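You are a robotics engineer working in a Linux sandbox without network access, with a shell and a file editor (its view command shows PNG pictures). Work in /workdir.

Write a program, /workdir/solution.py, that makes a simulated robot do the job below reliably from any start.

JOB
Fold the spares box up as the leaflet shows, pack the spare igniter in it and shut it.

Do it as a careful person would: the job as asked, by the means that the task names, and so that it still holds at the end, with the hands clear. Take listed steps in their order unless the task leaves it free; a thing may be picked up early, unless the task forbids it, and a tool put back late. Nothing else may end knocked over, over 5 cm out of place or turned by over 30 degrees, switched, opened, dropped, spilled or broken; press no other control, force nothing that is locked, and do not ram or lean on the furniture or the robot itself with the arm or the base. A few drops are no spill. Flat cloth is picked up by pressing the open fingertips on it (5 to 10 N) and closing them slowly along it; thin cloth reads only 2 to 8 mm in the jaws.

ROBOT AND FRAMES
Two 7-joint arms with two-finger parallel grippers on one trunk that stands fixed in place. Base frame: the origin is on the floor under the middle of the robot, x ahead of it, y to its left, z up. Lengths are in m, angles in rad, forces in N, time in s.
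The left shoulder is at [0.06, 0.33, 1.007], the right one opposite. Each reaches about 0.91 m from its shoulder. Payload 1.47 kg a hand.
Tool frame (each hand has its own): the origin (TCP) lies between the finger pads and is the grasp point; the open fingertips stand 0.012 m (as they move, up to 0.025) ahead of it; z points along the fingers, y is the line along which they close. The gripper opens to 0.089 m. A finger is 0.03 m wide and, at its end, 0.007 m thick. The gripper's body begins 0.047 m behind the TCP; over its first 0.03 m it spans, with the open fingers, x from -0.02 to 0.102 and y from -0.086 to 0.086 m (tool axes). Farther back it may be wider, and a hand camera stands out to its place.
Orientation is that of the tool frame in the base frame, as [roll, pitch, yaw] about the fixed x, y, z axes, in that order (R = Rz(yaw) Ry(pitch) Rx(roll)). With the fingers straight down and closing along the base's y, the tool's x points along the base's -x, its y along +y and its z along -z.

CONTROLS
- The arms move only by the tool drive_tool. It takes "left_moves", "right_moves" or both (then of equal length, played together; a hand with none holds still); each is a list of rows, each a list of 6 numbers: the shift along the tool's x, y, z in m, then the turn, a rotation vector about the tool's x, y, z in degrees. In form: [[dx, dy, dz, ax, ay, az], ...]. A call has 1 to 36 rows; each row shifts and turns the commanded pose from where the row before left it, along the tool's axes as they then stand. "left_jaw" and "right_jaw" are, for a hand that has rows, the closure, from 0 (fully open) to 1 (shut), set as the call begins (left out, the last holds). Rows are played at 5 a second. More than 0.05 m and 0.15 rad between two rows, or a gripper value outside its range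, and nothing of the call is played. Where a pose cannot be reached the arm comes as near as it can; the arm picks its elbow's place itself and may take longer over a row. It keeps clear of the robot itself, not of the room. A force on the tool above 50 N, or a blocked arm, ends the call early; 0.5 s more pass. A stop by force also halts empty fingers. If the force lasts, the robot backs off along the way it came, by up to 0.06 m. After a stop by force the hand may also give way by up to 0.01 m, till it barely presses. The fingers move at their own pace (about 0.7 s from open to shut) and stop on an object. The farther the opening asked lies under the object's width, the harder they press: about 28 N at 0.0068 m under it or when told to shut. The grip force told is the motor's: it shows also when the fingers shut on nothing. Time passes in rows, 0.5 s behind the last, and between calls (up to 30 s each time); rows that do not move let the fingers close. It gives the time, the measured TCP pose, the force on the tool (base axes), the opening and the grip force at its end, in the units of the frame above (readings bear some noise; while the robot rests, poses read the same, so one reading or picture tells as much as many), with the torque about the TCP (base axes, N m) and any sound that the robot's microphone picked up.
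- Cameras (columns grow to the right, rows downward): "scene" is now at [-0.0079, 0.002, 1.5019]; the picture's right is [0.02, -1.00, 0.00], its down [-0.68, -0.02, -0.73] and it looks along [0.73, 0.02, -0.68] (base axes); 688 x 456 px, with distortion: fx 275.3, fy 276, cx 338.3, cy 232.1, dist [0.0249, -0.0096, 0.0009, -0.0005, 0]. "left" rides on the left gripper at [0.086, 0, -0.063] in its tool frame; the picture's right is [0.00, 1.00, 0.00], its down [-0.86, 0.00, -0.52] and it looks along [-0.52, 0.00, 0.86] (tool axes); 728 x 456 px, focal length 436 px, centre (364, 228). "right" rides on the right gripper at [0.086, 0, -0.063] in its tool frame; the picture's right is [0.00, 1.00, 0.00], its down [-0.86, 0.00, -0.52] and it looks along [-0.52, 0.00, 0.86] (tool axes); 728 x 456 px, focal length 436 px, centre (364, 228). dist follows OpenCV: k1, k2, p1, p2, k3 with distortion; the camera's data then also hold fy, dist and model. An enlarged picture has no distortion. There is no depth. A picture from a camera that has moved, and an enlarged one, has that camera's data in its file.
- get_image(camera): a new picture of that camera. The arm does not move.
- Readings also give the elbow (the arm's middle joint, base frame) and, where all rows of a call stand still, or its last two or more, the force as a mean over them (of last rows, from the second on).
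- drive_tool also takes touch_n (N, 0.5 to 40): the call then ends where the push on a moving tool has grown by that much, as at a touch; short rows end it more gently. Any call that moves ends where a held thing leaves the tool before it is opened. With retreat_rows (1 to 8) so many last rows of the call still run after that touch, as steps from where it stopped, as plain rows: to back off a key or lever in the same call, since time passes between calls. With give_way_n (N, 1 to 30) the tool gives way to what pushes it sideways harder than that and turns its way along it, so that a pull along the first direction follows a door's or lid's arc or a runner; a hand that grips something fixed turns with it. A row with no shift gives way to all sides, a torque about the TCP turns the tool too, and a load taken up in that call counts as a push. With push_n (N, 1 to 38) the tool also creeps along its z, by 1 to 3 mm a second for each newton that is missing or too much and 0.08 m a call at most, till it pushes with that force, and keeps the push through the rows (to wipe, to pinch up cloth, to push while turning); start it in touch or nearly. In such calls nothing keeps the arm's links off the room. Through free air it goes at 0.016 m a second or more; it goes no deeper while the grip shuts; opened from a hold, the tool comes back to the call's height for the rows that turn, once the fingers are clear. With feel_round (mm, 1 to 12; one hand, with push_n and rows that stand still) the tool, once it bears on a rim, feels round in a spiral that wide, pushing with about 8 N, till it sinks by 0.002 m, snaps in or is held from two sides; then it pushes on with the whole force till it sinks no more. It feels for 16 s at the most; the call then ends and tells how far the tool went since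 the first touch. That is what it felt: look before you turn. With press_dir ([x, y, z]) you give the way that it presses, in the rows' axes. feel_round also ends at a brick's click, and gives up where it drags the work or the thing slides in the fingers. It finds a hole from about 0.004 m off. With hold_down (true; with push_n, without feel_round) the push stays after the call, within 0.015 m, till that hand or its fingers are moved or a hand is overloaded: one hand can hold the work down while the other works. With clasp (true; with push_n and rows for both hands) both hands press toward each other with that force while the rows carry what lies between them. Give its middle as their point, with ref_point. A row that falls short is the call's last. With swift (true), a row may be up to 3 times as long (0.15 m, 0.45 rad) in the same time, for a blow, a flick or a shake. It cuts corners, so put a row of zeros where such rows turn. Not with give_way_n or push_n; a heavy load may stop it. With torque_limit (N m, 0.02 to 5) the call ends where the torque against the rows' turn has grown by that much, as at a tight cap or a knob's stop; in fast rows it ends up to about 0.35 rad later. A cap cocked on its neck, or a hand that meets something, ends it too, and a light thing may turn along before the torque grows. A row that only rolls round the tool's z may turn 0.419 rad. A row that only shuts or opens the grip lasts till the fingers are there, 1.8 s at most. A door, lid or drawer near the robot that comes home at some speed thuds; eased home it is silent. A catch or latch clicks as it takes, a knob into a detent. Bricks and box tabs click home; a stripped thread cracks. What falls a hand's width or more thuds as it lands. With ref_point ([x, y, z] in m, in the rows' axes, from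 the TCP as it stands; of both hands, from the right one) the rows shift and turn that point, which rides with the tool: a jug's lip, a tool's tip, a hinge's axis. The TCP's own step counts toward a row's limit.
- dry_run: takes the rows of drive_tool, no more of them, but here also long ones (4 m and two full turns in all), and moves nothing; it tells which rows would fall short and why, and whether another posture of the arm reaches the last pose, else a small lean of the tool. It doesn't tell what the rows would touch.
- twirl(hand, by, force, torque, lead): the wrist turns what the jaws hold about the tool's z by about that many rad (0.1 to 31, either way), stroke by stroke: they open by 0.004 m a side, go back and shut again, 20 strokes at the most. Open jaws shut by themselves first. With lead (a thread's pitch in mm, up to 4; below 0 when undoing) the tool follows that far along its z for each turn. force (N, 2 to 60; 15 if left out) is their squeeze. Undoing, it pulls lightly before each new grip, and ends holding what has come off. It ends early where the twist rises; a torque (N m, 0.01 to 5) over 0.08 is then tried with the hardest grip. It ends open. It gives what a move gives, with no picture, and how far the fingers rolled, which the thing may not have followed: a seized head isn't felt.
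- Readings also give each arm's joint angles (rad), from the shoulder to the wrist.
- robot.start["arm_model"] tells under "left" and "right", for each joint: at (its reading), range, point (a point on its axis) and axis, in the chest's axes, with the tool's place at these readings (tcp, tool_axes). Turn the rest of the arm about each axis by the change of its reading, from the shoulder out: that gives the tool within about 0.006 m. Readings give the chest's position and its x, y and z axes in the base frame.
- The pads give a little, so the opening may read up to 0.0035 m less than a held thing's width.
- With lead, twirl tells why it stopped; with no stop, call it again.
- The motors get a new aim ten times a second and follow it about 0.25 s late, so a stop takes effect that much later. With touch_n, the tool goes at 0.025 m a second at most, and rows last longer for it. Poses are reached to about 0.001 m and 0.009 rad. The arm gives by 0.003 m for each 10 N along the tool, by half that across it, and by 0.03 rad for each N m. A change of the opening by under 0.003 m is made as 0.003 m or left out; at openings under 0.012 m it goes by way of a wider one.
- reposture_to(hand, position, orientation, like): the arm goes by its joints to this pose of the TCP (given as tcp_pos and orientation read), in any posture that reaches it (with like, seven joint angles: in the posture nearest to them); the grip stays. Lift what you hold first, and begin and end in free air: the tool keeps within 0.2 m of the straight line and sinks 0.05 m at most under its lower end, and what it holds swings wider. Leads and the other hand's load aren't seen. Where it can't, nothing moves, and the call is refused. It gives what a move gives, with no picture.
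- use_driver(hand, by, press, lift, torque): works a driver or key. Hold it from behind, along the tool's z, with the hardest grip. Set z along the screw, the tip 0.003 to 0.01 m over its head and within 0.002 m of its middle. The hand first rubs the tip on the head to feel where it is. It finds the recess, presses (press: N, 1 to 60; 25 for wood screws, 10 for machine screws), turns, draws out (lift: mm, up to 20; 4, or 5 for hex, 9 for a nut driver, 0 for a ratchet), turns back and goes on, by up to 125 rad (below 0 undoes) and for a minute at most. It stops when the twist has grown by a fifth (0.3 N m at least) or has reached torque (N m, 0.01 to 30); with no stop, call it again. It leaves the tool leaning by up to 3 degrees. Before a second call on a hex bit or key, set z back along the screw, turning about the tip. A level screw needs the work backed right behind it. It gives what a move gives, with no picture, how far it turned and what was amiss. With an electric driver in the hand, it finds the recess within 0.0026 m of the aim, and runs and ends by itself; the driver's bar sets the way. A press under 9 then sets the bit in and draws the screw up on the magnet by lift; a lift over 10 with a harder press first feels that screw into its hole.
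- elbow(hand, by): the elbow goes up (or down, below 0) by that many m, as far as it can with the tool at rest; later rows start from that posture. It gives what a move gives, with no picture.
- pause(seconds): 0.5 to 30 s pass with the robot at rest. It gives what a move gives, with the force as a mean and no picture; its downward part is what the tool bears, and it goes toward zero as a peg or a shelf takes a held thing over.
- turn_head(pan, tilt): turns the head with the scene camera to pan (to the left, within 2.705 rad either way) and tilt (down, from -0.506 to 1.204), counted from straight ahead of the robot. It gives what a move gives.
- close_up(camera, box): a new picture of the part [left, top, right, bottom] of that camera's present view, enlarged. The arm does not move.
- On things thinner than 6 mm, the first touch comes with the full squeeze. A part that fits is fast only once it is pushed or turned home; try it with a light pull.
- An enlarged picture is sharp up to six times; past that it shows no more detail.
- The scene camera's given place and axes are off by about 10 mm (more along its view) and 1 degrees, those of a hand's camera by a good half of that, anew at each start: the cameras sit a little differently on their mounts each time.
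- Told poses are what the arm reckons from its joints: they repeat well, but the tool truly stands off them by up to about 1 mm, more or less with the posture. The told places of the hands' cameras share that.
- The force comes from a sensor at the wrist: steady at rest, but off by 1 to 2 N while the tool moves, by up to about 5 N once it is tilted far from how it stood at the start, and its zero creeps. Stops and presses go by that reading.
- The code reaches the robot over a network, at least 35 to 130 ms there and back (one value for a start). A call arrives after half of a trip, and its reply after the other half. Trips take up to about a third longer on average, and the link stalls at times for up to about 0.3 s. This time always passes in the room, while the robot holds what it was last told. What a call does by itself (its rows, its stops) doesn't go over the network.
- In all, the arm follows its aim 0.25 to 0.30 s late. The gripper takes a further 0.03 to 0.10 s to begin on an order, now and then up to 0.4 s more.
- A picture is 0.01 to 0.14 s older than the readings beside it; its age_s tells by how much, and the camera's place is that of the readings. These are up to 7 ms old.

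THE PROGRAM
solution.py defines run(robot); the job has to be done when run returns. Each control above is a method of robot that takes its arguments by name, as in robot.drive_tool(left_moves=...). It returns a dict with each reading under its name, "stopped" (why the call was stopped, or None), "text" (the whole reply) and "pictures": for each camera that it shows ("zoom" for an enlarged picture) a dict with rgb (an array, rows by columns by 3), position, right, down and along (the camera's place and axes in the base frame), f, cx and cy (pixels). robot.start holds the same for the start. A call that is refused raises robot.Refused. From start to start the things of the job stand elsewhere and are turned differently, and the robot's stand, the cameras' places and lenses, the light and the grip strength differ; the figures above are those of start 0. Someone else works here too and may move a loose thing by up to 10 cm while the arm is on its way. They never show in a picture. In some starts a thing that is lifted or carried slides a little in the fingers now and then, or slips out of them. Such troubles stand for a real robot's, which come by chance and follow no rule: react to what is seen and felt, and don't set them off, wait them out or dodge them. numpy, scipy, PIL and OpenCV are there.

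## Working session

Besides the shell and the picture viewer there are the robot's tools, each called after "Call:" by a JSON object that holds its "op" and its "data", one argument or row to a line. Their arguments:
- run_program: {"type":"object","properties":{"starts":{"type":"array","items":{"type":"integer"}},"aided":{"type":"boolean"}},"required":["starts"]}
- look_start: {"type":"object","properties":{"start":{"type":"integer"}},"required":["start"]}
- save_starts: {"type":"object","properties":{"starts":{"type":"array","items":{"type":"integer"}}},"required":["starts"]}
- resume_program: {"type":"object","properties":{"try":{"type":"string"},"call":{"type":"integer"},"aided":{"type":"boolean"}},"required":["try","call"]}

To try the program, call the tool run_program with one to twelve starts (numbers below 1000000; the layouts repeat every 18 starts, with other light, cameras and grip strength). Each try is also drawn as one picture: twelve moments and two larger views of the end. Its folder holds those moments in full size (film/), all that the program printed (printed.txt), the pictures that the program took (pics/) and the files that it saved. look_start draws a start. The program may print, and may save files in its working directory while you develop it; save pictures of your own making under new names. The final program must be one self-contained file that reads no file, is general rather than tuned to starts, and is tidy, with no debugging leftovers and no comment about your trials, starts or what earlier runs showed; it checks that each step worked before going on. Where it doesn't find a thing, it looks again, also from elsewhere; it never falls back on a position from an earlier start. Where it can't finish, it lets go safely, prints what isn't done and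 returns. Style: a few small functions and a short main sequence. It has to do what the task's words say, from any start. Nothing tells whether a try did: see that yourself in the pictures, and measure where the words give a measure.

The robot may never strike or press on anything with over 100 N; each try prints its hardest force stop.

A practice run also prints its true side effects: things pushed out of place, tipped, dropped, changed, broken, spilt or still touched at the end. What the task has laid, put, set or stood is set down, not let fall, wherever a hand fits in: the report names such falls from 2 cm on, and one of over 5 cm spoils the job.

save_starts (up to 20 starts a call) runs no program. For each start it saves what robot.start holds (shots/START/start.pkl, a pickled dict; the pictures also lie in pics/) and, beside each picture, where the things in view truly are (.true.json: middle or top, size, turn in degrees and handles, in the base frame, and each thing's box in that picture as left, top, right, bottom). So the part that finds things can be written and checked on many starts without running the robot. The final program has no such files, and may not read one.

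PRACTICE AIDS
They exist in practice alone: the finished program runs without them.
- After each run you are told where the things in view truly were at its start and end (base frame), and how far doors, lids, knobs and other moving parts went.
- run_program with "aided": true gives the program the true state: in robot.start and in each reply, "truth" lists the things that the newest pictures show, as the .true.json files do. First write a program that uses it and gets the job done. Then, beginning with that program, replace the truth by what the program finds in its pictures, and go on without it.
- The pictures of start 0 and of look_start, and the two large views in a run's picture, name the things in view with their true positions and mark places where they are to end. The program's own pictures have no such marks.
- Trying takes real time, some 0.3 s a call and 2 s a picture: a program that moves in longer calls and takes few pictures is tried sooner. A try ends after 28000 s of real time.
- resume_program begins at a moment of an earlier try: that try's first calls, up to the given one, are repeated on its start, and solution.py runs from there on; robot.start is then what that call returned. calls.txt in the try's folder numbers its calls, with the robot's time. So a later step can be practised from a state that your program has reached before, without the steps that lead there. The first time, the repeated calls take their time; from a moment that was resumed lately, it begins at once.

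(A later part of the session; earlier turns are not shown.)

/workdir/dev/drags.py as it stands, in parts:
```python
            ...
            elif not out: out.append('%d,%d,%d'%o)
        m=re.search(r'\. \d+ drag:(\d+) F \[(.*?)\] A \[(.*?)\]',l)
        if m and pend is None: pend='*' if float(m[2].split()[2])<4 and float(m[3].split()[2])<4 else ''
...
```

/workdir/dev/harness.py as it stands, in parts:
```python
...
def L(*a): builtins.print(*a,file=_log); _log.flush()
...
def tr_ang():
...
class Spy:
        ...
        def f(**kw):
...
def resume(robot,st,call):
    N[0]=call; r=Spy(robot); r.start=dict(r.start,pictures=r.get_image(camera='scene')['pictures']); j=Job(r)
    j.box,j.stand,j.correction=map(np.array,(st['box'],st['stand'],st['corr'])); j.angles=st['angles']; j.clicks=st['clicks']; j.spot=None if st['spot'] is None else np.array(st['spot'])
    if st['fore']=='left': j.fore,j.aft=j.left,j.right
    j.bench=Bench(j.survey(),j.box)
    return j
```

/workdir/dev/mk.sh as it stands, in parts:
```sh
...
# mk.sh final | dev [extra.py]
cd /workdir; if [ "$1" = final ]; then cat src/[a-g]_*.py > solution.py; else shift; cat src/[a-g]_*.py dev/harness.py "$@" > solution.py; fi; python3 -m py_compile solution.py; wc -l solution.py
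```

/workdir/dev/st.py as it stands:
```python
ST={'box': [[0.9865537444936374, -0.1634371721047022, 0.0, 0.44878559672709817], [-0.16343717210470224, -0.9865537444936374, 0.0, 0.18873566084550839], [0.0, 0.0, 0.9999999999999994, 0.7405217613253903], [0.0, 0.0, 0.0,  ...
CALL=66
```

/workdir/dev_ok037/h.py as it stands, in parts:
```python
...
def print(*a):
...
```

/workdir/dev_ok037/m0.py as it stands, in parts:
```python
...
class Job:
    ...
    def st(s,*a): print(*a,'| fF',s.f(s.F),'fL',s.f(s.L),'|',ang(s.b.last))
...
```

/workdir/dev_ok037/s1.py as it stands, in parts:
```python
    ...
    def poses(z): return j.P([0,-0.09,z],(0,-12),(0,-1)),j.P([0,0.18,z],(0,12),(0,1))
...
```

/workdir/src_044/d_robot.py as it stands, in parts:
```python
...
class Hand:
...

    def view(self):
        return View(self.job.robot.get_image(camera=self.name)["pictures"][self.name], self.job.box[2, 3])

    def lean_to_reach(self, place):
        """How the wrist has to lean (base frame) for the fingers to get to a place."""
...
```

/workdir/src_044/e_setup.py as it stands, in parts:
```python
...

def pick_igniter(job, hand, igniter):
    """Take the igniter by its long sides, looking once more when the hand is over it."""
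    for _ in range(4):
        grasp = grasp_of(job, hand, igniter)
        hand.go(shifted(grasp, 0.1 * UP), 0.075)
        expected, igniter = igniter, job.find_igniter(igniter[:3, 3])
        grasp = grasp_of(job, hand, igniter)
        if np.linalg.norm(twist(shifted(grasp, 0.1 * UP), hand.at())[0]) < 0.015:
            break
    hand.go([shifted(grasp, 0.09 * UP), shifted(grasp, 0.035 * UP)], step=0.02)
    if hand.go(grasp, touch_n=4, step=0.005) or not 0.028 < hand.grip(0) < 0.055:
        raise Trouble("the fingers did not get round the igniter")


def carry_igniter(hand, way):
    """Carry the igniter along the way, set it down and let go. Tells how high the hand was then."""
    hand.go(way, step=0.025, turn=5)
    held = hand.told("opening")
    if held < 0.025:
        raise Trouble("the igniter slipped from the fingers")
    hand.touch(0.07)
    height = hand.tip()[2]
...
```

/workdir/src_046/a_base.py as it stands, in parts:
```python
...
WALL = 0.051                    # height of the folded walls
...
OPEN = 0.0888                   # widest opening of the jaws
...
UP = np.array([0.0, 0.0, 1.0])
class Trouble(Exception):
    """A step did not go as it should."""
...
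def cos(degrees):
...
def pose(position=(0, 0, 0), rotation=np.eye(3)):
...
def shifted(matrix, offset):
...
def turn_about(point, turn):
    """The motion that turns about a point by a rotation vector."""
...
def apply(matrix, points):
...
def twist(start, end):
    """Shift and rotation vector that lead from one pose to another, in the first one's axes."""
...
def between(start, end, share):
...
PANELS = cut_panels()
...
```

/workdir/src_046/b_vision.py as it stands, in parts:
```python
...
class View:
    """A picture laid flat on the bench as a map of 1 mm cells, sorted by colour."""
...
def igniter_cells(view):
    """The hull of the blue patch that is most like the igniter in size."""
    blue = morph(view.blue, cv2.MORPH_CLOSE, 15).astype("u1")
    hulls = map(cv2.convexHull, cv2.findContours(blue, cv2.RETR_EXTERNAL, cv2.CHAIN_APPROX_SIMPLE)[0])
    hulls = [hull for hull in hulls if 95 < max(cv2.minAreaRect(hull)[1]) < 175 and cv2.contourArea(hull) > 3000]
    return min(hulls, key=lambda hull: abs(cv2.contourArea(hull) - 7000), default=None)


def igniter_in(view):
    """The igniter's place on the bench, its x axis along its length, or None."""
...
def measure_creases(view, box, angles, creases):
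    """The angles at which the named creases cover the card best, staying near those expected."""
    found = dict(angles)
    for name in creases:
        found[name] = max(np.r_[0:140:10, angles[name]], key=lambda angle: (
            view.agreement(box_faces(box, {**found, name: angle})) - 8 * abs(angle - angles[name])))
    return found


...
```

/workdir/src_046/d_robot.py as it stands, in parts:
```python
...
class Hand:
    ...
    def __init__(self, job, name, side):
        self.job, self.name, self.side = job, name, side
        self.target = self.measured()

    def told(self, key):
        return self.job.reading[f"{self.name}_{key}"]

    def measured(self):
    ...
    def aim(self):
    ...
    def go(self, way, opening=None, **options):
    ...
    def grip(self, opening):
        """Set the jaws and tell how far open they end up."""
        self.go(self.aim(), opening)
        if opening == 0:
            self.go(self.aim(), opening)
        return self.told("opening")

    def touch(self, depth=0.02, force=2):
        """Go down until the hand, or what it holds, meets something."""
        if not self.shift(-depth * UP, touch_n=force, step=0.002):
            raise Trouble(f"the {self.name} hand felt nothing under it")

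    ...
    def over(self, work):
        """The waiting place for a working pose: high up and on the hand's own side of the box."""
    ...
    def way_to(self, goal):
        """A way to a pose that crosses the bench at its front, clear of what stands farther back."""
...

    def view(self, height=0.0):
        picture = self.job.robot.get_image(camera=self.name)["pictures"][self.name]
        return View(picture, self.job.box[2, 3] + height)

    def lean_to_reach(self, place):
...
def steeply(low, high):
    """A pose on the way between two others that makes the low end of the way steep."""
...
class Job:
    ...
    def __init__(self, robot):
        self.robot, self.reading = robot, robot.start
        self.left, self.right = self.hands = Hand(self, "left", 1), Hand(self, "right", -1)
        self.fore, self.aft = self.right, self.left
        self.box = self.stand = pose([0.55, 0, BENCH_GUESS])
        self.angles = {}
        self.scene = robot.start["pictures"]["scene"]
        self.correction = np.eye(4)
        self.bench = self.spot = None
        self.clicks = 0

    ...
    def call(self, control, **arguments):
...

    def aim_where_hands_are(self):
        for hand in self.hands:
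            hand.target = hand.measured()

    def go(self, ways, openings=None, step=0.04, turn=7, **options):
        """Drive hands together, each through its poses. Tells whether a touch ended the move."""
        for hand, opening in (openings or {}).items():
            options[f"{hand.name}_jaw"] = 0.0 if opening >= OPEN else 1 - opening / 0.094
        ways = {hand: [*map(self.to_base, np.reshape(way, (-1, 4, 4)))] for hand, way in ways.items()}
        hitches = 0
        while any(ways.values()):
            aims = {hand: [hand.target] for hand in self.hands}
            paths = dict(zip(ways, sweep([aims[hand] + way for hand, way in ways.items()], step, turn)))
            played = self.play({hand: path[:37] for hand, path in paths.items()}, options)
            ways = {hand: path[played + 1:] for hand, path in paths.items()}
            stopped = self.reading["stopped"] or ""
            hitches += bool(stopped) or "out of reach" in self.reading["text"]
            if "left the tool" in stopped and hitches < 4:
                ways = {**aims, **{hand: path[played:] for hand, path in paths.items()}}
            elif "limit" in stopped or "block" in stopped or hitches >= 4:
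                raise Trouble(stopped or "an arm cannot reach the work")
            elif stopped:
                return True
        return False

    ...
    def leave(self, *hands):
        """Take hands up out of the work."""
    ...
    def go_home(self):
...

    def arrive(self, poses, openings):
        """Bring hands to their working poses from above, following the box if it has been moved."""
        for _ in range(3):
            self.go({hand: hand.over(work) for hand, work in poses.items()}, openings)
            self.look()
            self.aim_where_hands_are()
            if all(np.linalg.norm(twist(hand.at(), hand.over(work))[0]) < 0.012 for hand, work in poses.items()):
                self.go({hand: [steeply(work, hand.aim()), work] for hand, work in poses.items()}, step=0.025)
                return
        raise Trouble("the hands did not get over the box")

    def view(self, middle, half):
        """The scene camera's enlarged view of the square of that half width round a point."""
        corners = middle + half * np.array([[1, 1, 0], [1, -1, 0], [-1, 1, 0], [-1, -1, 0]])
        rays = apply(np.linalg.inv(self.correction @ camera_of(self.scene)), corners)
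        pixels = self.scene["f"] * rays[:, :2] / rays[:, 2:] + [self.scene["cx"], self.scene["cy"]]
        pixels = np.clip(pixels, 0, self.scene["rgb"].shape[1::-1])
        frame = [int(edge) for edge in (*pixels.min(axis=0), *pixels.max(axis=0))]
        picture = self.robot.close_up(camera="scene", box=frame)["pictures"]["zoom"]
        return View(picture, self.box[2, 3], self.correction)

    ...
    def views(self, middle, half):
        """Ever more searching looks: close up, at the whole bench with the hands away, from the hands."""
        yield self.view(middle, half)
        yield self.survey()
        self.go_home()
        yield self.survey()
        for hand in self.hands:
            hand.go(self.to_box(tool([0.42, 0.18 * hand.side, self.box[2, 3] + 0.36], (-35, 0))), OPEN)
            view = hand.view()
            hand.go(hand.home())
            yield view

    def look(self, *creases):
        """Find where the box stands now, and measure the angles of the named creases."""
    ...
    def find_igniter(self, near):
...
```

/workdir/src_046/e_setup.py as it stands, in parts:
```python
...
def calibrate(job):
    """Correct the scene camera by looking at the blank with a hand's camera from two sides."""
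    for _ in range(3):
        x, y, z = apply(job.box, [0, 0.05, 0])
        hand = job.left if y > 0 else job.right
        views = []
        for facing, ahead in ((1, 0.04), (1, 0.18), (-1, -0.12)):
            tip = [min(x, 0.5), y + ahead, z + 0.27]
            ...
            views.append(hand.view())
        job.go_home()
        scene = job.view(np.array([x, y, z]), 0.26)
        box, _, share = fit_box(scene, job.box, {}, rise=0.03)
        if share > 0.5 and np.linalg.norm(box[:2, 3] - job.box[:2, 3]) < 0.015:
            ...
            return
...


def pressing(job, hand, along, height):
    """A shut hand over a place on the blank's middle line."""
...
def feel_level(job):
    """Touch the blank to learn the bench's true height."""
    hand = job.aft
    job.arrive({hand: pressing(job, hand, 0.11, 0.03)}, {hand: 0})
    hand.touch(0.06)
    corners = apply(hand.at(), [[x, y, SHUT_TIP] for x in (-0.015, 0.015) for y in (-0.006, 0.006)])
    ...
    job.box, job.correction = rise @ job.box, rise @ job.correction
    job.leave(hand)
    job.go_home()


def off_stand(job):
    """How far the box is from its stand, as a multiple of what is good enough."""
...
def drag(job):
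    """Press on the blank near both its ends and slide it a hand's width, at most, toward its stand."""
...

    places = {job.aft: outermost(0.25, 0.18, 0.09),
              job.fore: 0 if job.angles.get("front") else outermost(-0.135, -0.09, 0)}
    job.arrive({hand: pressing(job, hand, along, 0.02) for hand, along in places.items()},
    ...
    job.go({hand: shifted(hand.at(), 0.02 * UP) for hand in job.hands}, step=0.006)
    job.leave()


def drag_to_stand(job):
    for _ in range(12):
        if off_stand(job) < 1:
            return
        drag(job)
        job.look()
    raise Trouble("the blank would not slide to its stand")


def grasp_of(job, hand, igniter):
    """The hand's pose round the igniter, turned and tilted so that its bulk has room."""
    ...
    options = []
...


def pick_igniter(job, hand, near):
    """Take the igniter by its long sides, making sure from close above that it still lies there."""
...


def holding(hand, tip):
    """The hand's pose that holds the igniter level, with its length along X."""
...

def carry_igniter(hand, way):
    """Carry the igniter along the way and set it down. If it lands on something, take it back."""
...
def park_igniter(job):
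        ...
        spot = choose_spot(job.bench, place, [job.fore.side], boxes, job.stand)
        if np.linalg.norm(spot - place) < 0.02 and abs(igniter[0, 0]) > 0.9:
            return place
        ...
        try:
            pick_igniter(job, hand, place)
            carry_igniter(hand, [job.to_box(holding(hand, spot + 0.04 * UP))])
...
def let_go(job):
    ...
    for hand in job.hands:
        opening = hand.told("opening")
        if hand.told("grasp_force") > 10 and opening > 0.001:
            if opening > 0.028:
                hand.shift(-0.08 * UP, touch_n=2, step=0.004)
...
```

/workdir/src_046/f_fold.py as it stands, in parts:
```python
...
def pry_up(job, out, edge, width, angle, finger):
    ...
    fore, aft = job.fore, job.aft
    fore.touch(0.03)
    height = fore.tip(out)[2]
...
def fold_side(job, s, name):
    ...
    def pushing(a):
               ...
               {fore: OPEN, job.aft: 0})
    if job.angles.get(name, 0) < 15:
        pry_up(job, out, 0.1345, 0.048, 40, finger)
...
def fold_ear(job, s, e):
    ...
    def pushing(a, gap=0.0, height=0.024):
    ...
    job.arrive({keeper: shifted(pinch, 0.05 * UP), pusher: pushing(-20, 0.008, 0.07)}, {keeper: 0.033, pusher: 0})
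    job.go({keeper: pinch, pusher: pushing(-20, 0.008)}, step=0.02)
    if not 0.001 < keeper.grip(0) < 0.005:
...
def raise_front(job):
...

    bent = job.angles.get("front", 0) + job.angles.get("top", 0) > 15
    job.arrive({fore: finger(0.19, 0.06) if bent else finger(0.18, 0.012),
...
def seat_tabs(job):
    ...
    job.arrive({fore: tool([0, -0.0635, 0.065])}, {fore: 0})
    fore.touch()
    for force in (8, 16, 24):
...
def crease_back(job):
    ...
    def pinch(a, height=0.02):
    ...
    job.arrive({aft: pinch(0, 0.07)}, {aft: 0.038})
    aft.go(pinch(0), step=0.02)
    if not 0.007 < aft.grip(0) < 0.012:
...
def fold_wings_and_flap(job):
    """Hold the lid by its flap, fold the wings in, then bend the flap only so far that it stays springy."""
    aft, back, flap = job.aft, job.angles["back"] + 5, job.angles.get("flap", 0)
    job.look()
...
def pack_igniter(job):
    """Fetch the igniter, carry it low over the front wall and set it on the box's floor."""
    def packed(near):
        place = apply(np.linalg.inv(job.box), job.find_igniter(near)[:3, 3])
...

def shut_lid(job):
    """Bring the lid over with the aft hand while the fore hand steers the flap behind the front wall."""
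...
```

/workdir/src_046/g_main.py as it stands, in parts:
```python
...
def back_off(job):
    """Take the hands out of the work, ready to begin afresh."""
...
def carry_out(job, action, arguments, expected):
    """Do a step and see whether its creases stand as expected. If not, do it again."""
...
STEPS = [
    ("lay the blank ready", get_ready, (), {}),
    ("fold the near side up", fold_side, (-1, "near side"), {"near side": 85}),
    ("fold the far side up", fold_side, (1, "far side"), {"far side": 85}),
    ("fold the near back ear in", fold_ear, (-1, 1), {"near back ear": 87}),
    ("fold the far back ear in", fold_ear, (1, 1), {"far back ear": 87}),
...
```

```bash
cd /workdir; for r in 040_start4 041_start4 040_start11 041_start11; do echo $r; grep -E '^   igniter|TROUBLE|pick_igniter:' runs/$r/log.txt | cut -c1-100 | head -11; done; python3 - <<'E'
import glob,re
for key,i in(('fold_wing',1),('crease_back',1),('fold_ear:94',0)):
    v=[float(m[2+i-1]) if 0 else float(m[1+i]) for f in glob.glob('/workdir/runs/04[567]*/log.txt') for l in open(f) if key in l for m in [re.search(r' o (\S+) (\S+)',l)] if m]
    v=[x for x in v if 0<x<12]; print(key,min(v,default=0),max(v,default=0))
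E
```

```text
040_start4
   igniter 25 [545.2 -69.4] err [ 1.2 -1.4] -0
    . 26 pick_igniter:760 F [ 0.3  0.1 -0.4] A [0.2 0.2 0.3] o 70.9 0.0  | [ 0.3  0.4  0.3  1.8 -0.1
  !!OFF 26 pick_igniter:760 right 459 [ 0.3  0.4  0.3  1.8 -0.1  0.9 -1. ]
   igniter 27 [545.3 -69.2] err [ 1.3 -1.2] -1
    . 28 pick_igniter:765 F [-0.2 -0.2  0.2] A [0.1 0.3 0. ] o 70.9 0.0  | [ 0.3  0.5  0.2  1.9 -0.2
  !!OFF 28 pick_igniter:765 right 65 [ 0.3  0.5  0.2  1.9 -0.2  0.8 -0.9]
    . 29 pick_igniter:766 F [ 0.  -0.1 -0.2] A [0. 0. 0.] o 70.9 0.0  | [ 0.3  0.6  0.2  1.9 -0.2  0
  !!OFF 29 pick_igniter:766 right 35 [ 0.3  0.6  0.2  1.9 -0.2  0.7 -0.9]
    . 30 grip<pick_igniter:766 F [ 0.3  0.1 -0.1] A [-0.   0.1  0.2] o 43.9 0.0  | [ 0.3  0.6  0.2  
    . 31 grip<pick_igniter:766 F [0.3 0.  0.2] A [0.  0.  0.1] o 43.9 0.0  | [ 0.3  0.6  0.2  1.9 -0
   igniter 38 [ 550.  -255.1] err [-1.  -5.1] 0
041_start4
   igniter 25 [545.1 -66.6] err [1.1 1.4] -0
    . 26 pick_igniter:760 F [0.  0.  0.2] A [-0.1  0.2  0. ] o 70.9 0.0  | [ 0.3  0.4  0.3  1.8 -0.1
   igniter 27 [545.3 -66.6] err [1.3 1.4] -1
    . 28 pick_igniter:765 F [ 0.1 -0.1  0. ] A [0. 0. 0.] o 70.9 0.0  | [ 0.3  0.5  0.2  1.9 -0.2  0
    . 29 pick_igniter:766 F [0.  0.  0.8] A [-0.1  0.1  0.1] o 71.3 0.0  | [ 0.3  0.5  0.2  1.9 -0.2
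  !!TROUBLE 29 pick_igniter the fingers did not get round the igniter
   igniter 34 [ 494.  -110.5] err [1.  1.5] 0
    . 35 pick_igniter:760 F [ 0.3 -0.2  0. ] A [0.1 0.1 0.3] o 70.9 0.0  | [ 0.2  0.2  0.2  2.1 -0.1
   igniter 36 [ 494.  -110.5] err [1.  1.5] 0
    . 37 pick_igniter:765 F [0.3 0.  0.3] A [-0.   0.1  0.3] o 70.9 0.0  | [ 0.3  0.3  0.2  2.2 -0.1
    . 38 pick_igniter:766 F [ 0.2  0.1 -0.2] A [-0.   0.1  0.1] o 70.9 0.0  | [ 0.3  0.4  0.2  2.2 -
040_start11
041_start11
   igniter 25 [ 646.9 -222.9] err [-1.1 -1.9] 0
    . 26 pick_igniter:760 F [-0.  -0.1  0. ] A [ 0.   0.  -0.1] o 88.9 71.2  | [-0.7 -0.5  0.3  2.4 
   igniter 27 [ 646.8 -223.1] err [-1.2 -2.1] 1
    . 28 pick_igniter:765 F [-0.2  0.2 -0.1] A [-0.  -0.2  0.6] o 88.9 71.2  | [-0.7 -0.5  0.3  2.4 
    . 29 pick_igniter:766 F [ 0.1 -0.1  0.2] A [-0.1  0.   0. ] o 88.9 71.2  | [-0.7 -0.5  0.3  2.4 
    . 30 grip<pick_igniter:766 F [ 0.2 -0.1  0. ] A [-0.1  0.   0.2] o 88.9 43.9  | [-0.7 -0.5  0.3 
    . 31 grip<pick_igniter:766 F [ 0.2 -0.1  0.1] A [-0.  -0.1  0. ] o 88.9 43.9  | [-0.7 -0.5  0.3 
   igniter 38 [ 520.1 -160.7] err [-2.9 -0.7] 0
    . 39 pick_igniter:760 F [0.2 0.2 0.1] A [-0.1  0.  -0.1] o 70.7 58.5  | [ 0.4  1.   0.8  1.1 -0.
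   igniter 40 [ 520.  -160.7] err [-3.  -0.7] 0
    . 41 pick_igniter:765 F [ 0.4 -0.2  0.4] A [-0.1  0.1  0.1] o 70.7 58.5  | [ 0.4  1.   0.7  1.2 
fold_wing 2.6 3.3
crease_back 9.5 9.7
fold_ear:94 2.6 2.9
```

```bash
cd /workdir; python3 - <<'E'
import glob,re,numpy as np
v=[(max(np.linalg.norm(np.array(m[i].split(),float)) for i in(1,2)),f[14:26],l[:30]) for f in glob.glob('/workdir/runs/04[567]*/log.txt') for l in open(f) if re.search(r'\. \d+ (arrive:618|fold_ear:935|crease_back:1022)',l) for m in [re.search(r'F \[(.*?)\] A \[(.*?)\]',l)]]
print(len(v),sorted(v)[-4:])
def sub(f,a,b,n=1):
    s=open(f).read(); assert s.count(a)==n,(f,a,s.count(a)); open(f,'w').write(s.replace(a,b))
def cut(f,start,end,new):
    s=open(f).read(); i=s.index(start); j=s.index(end,i) if end else len(s); open(f,'w').write(s[:i]+new+s[j:])
b='src/b_vision.py'; d='src/d_robot.py'; e='src/e_setup.py'; f='src/f_fold.py'; g='src/g_main.py'
sub(b,"< 175 and","< 190 and")
sub(d,"def touch(self, depth=0.02, force=2)","def touch(self, depth=0.03, force=2)")
sub(f,"fore.touch(0.03)","fore.touch()")
sub(d,'''    def view(self, height=0.0):
        picture = self.job.robot.get_image(camera=self.name)["pictures"][self.name]
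        return View(picture, self.job.box[2, 3] + height)
''','''    def view(self):
        picture = self.job.robot.get_image(camera=self.name)["pictures"][self.name]
        return View(picture, self.job.box[2, 3])
''')
sub(d,'''        self.target = self.measured()

    def told''','''        self.target = self.measured()
        self.holds = False

    def told''')
sub(d,'''            self.go(self.aim(), opening)
        return self.told("opening")
''','''            self.go(self.aim(), opening)
            self.holds = self.told("opening") > 0.001
        return self.told("opening")

    def check_hold(self):
        if self.holds and self.told("opening") < 0.001:
            self.holds = False
            raise Trouble(f"the {self.name} hand lost its hold")
''')
sub(d,'''1 - opening / 0.094
''','''1 - opening / 0.094
            hand.holds = False
''')
sub(d,'''                hand.target = hand.measured()
        return played
''','''                hand.target = hand.measured()
        for hand in self.hands:
            hand.check_hold()
        return played

    def lower(self, ways):
        """Take hands down where nothing should be in their way."""
        if self.go(ways, step=0.01, touch_n=8):
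            raise Trouble("a hand came down on something")
''')
sub(d,"self.go({hand: [steeply(work, hand.aim()), work] for hand, work in poses.items()}, step=0.025)","self.lower({hand: [steeply(work, hand.aim()), work] for hand, work in poses.items()})")
sub(f,"job.go({keeper: pinch, pusher: pushing(-20, 0.008)}, step=0.02)","job.lower({keeper: pinch, pusher: pushing(-20, 0.008)})")
sub(f,"aft.go(pinch(0), step=0.02)","job.lower({aft: pinch(0)})")
sub(e,'''    hand = job.aft
    job.arrive({hand: pressing(job, hand, 0.11, 0.03)}, {hand: 0})
''','''    hand = job.left if job.box[1, 3] > 0 else job.right
    job.arrive({hand: pressing(job, hand, 0, 0.04)}, {hand: 0})
''')
sub(e,"hand.touch(0.06)","hand.touch(0.08)")
sub(e,'''    job.leave(hand)
    job.go_home()
''','''    job.go_home()
    job.look()
''')
cut(e,'def drag_to_stand(job):','def grasp_of','''def drag_to_stand(job):
    for _ in range(20):
        if off_stand(job) < 1:
            return
        drag(job)
        job.look()
    raise Trouble("the blank would not slide to its stand")


''')
cut(e,'def pick_igniter(','def holding','''def pick_igniter(job, hand, igniter):
    """Take the igniter by its long sides, making sure from close above that it still lies there."""
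    for _ in range(6):
        grasp = grasp_of(job, hand, igniter)
        hand.go(hand.way_to(shifted(grasp, 0.1 * UP)), 0.075)
        hand.go(shifted(grasp, 0.045 * UP), step=0.02)
        seen = igniter_in(hand.view())
        if seen is not None and alike(seen, igniter):
            if not hand.go(grasp, touch_n=4, step=0.005) and 0.028 < hand.grip(0) < 0.055:
                return
            hand.grip(0.075)
            seen = None
        hand.go(shifted(grasp, 0.1 * UP), step=0.02)
        if seen is None:
            job.go_home()
            seen = job.find_igniter(igniter[:3, 3])
        igniter = seen
    raise Trouble("the fingers did not get round the igniter")


''')
sub(e,'def grasp_of(','''def alike(one, other):
    """Whether two places of the igniter are the same, as far as the fingers care."""
    return np.linalg.norm(one[:2, 3] - other[:2, 3]) < 0.015 and abs(one[:2, 0] @ other[:2, 0]) > cos(12)


def grasp_of(''')
sub(e,"if np.linalg.norm(spot - place) < 0.02 and abs(igniter[0, 0]) > 0.9:","if alike(igniter, pose(spot)):")
sub(e,"pick_igniter(job, hand, place)","pick_igniter(job, hand, igniter)")
sub(e,'''        opening = hand.told("opening")
        if hand.told("grasp_force") > 10 and opening > 0.001:
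''','''        opening = hand.told("opening")
        if hand.holds:
''')
cut(f,'''    def packed(near):''','def shut_lid','''    def packed(igniter):
        return np.abs(apply(np.linalg.inv(job.box), igniter[:3, 3])[:2]).max() < 0.03

    fore, high = job.fore, WALL + 0.023
    job.go_home()
    igniter = job.find_igniter(job.spot)
    if packed(igniter):
        return
    pick_igniter(job, fore, igniter)
    job.look()
    carry_igniter(fore, [holding(fore, tip) for tip in ([0, -0.135, 0.035], [0, -0.12, high], [0, 0, high])])
    job.go_home()
    job.look()
    if not packed(job.find_igniter(job.box[:3, 3])):
        raise Trouble("the igniter does not lie on the box's floor")


''')
sub(g,'''            job.leave()
        except Trouble as error:
            trouble = error
            back_off(job)
        job.angles.update(expected)
''','''            job.leave()
            job.angles.update(expected)
        except Trouble as error:
            trouble = error
            back_off(job)
''')
sub(b,"    for name in creases:\n        found[name]","    for name in 2 * creases:\n        found[name]")
E
sed -n '/^def carry_out/,/^STEPS/p' src/g_main.py
```

```text
320 [(np.float64(1.9621416870348585), '046_start5/l', '    . 119 arrive:618 F [-0.1  '), (np.float64(2.039607805437114), '046_start3/l', '    . 270 arrive:618 F [0.  0.'), (np.float64(2.1), '046_start5/l', '    . 229 arrive:618 F [ 1.2 -'), (np.float64(2.2), '046_start5/l', '    . 274 arrive:618 F [ 0.2  ')]
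def carry_out(job, action, arguments, expected):
    """Do a step and see whether its creases stand as expected. If not, do it again."""
    for _ in range(3):
        trouble = None
        try:
            if job.spot is not None and off_stand(job) > 3 and not job.angles.get("back"):
                drag_to_stand(job)
            action(job, *arguments)
            job.leave()
            job.angles.update(expected)
        except Trouble as error:
            trouble = error
            back_off(job)
        job.look(*expected)
        astray = [name for name, angle in expected.items() if abs(job.angles[name] - angle) > 18]
        if not trouble and not astray:
            job.angles.update(expected)
            return
    raise trouble or Trouble(f"not standing as it should: {', '.join(astray)}")


STEPS = [
```

```bash
cd /workdir; python3 - <<'E'
def sub(f,a,b,n=1):
    s=open(f).read(); assert s.count(a)==n,(f,a,s.count(a)); open(f,'w').write(s.replace(a,b))
def cut(f,start,end,new):
    s=open(f).read(); i=s.index(start); j=s.index(end,i) if end else len(s); open(f,'w').write(s[:i]+new+s[j:])
b='src/b_vision.py'; d='src/d_robot.py'; e='src/e_setup.py'; f='src/f_fold.py'; g='src/g_main.py'
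sub(d,"self.angles = {}","self.angles = dict.fromkeys(PANELS, 0)")
sub(d,"0.36], (-35, 0))), OPEN)","0.36], (-35, 0))))")
cut(d,"    def aim_where_hands_are","    def go(self, ways","")
cut(d,"    def arrive(","    def view(self, middle",'''    def arrive(self, poses, openings):
        """Bring hands to their working poses from above, following the box if it has been moved."""
        for _ in range(3):
            self.go({hand: hand.over(work) for hand, work in poses.items()}, openings)
            before = self.box
            self.look()
            shift, turn = twist(before, self.box)
            if np.linalg.norm(shift) < 0.012 and abs(turn[2]) < 3:
                self.lower({hand: [hand.over(work), steeply(work, hand.over(work)), work]
                            for hand, work in poses.items()})
                return
        raise Trouble("the box does not stay in its place")

''')
sub(e,'job.angles.get("front")','job.angles["front"]')
sub(f,'job.angles.get(name, 0)','job.angles[name]')
sub(f,'job.angles.get("front", 0) + job.angles.get("top", 0)','job.angles["front"] + job.angles["top"]')
sub(f,'job.angles.get("flap", 0)','job.angles["flap"]')
sub(g,'job.angles.get("back")','job.angles["back"]')
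sub('dev/harness.py',"j.angles=st['angles'];","j.angles.update(st['angles']);")
E
cat >> dev/harness.py <<'E'
def finish(j,first):
    for s_ in STEPS:
        if s_[1].nm==first or first is None: first=None; carry_out(j,*s_[1:])
    j.go_home(); L('END',N[0],tr_ang())
E
grep == runs/047_start16/log.txt | cut -c1-50 | tail -6
dev/st.sh 047_start16 $(grep '== fold_wings' runs/047_start16/log.txt | awk '{print $4}')
cat > dev/x.py <<'E'
def run(robot):
    j=resume(robot,ST,CALL)
    # 1: grasp 3.5 cm off-centre, 2: slip on the way
    global pick_igniter, carry_igniter
    p,c=pick_igniter,carry_igniter; n=[0,0]
    def pick(job,hand,ig):
        n[0]+=1
        if n[0]==1:
            g=grasp_of(job,hand,ig@pose([0.035,0,0])); hand.go(hand.way_to(shifted(g,0.1*UP)),0.075); hand.go(g,step=0.02); hand.grip(0)
        elif n[0]==2: p(job,hand,ig@pose([0.05,0.05,0])@turn_about(np.zeros(3),25*UP))
        else: p(job,hand,ig)
    def carry(hand,way):
        n[1]+=1
        if n[1]==2:
            hand.shift(0.015*UP); hand.go(between(hand.aim(),way[0],0.5)); j.call('drive_tool',**{hand.name+'_moves':[[0]*6],hand.name+'_jaw':0.3}); hand.shift(0.04*UP) ; j.call('drive_tool',**{hand.name+'_moves':[[0]*6],hand.name+'_jaw':1})
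        c(hand,way)
    pick_igniter,carry_igniter=pick,carry
    try: finish(j,'pack_igniter')
    except Exception: L(_tb.format_exc())
E
dev/mk.sh dev dev/st.py dev/x.py
```

```text
== roll_front() call 248 t 497 err [-0.6  0.3  0.6
== seat_tabs() call 263 t 526 err [-1.2  1.2 -0.4]
== crease_back() call 277 t 562 err [-0.4  1.5  0.
== fold_wings_and_flap() call 304 t 661 err [-1.1 
== pack_igniter() call 327 t 695 err [-0.  -0.4  0
== shut_lid() call 349 t 751 err [-0.8  1.7  0.6] 
(304, 'fold_wings_and_flap()')
1393 solution.py
```

Call:
{"op": "resume_program", "data": {
  "try": "047_start16",
  "call": 304,
  "aided": true
}}

```text
start 16: the program ran to its end; ended at 831 s after 104 calls; force stops 0; side effects: none; picture: runs/049_start16/film.png
truly, at the start (base frame, m): spares box middle [0.541, 0.136, 0.741], turned 160.0 degrees; spare igniter middle [0.653, -0.193, 0.756], turned 31.0 degrees; spares box inside top [0.541, 0.135, 0.743], turned 160.0 degrees; spares box left lid wing middle [0.575, -0.066, 0.741], turned to 0.0 degrees (shut 90.0, open 0.0); spares box lid flap middle [0.454, -0.106, 0.741], turned to 0.0 degrees (shut 90.0, open 0.0); spares box lid middle [0.482, -0.03, 0.741], turned to -0.0 degrees (shut 90.0, open 0.0); spares box right side middle [0.437, 0.174, 0.741], turned to 0.0 degrees (shut 90.0, open 0.0); spares box right front ear middle [0.469, 0.261, 0.741], turned to -0.0 degrees (shut 90.0, open 0.0); spares box left back ear middle [0.615, 0.014, 0.741], turned to 0.0 degrees (shut 90.0, open 0.0); spares box right back ear middle [0.407, 0.089, 0.741], turned to 0.0 degrees (shut 90.0, open 0.0); spares box front wall middle [0.572, 0.222, 0.741], turned to -0.0 degrees (shut 90.0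, open 0.0); spares box wall top middle [0.581, 0.247, 0.741], turned to -0.0 degrees (shut 90.0, open 0.0); spares box back wall middle [0.511, 0.051, 0.741], turned to -0.0 degrees (shut 90.0, open 0.0); spares box inner wall middle [0.59, 0.273, 0.741], turned to 0.0 degrees (shut 90.0, open 0.0); spares box right lid wing middle [0.387, 0.001, 0.741], turned to 0.0 degrees (shut 90.0, open 0.0); spares box left side middle [0.646, 0.099, 0.741], turned to 0.0 degrees (shut 90.0, open 0.0)
truly, at the end (base frame, m): spares box middle [0.475, -0.022, 0.741], turned 179.0 degrees; spare igniter middle [0.477, -0.022, 0.759], turned -2.0 degrees
truly, parts that move: spares box left lid wing turns from 90 (shut) to 0 (open) degrees: 0 at the start, 0 to 153.6 on the way, 90.8 at the end; spares box lid flap turns from 90 (shut) to 0 (open) degrees: 0 at the start, -1.3 to 106.9 on the way, 87.5 at the end; spares box lid turns from 90 (shut) to 0 (open) degrees: -0 at the start, -0.2 to 92 on the way, 92 at the end; spares box right side turns from 90 (shut) to 0 (open) degrees: 0 at the start, 0 to 142.9 on the way, 89.1 at the end; spares box right front ear turns from 90 (shut) to 0 (open) degrees: -0 at the start, -19.1 to 143.6 on the way, 89.6 at the end; spares box left back ear turns from 90 (shut) to 0 (open) degrees: 0 at the start, -8.9 to 145.3 on the way, 89.4 at the end; spares box right back ear turns from 90 (shut) to 0 (open) degrees: 0 at the start, -19.1 to 142 on the way, 89.4 at the end; spares box front wall turns from 90 (shut) to 0 (open) degrees: -0 at the start, -0.1 to 90.6 on the way, 89.4 at the end
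```

```bash
cd /workdir; grep -v -E '^    \.|fit q|POSTURE' $(ls -d runs/* | tail -1)/log.txt | cut -c1-150
```

```text
   igniter 309 [526.6 383.5] err [2.6 3.5] 0
   look 314 err [-1.   0.4  0.6] -0.5 off [-4.5 -2.8] 1.3
   carry_igniter None
   look 324 err [-0.9  0.2  0.6] -0.5 off [-4.4 -2.6] 1.3
   igniter 326 [529.  386.1] err [2.  3.1] 0
  !!TROUBLE 326 pack_igniter the igniter does not lie on the box's floor
   look 333 err [-1.   0.3  0.6] -0.4 off [-4.6 -2.7] 1.2
   igniter 336 [525.2 385.1] err [-1.8  2.1] 0
   handcam None
   igniter 343 [525.2 385.1] err [-1.8  2.1] 0
   handcam [524.9 386.3]
   pick_igniter None
   look 350 err [-1.   0.3  0.6] -0.5 off [-4.5 -2.7] 1.3
  !!TROUBLE 356 play the left hand lost its hold
   look 363 err [-1.   0.4  0.6] -0.4 off [-4.6 -2.7] 1.2
   igniter 366 [500.8 248.6] err [-2.2  2.6] -0
   handcam [501.5 249.5]
   pick_igniter None
   look 373 err [-0.9  0.3  0.6] -0.5 off [-4.4 -2.6] 1.3
   carry_igniter None
   look 381 err [-1.   0.2  0.6] -0.5 off [-4.5 -2.6] 1.3
   igniter 382 [478.8 -27. ] err [1.8 1. ] -1
   look 384 err [-1.   0.1  0.6] -0.5 off [-4.5 -2.4] 1.3
== pack_igniter() call 384 t 772 err [-1.   0.1  0.6] -0.5 [474.  -27.9 740.4] q
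   look 386 err [-1.1  0.2  0.6] -0.5 off [-4.6 -2.5] 1.3
   look 404 err [-0.9  1.6  0.6] -0.7 off [-4.5 -9.9] 1.5
   look 406 err [-0.9  1.6  0.6] -0.7 off [ -4.5 -10. ] 1.5
== shut_lid() call 406 t 828 err [-0.9  1.6  0.6] -0.7 [474.1 -20.4 740.4] q
END 408 
```

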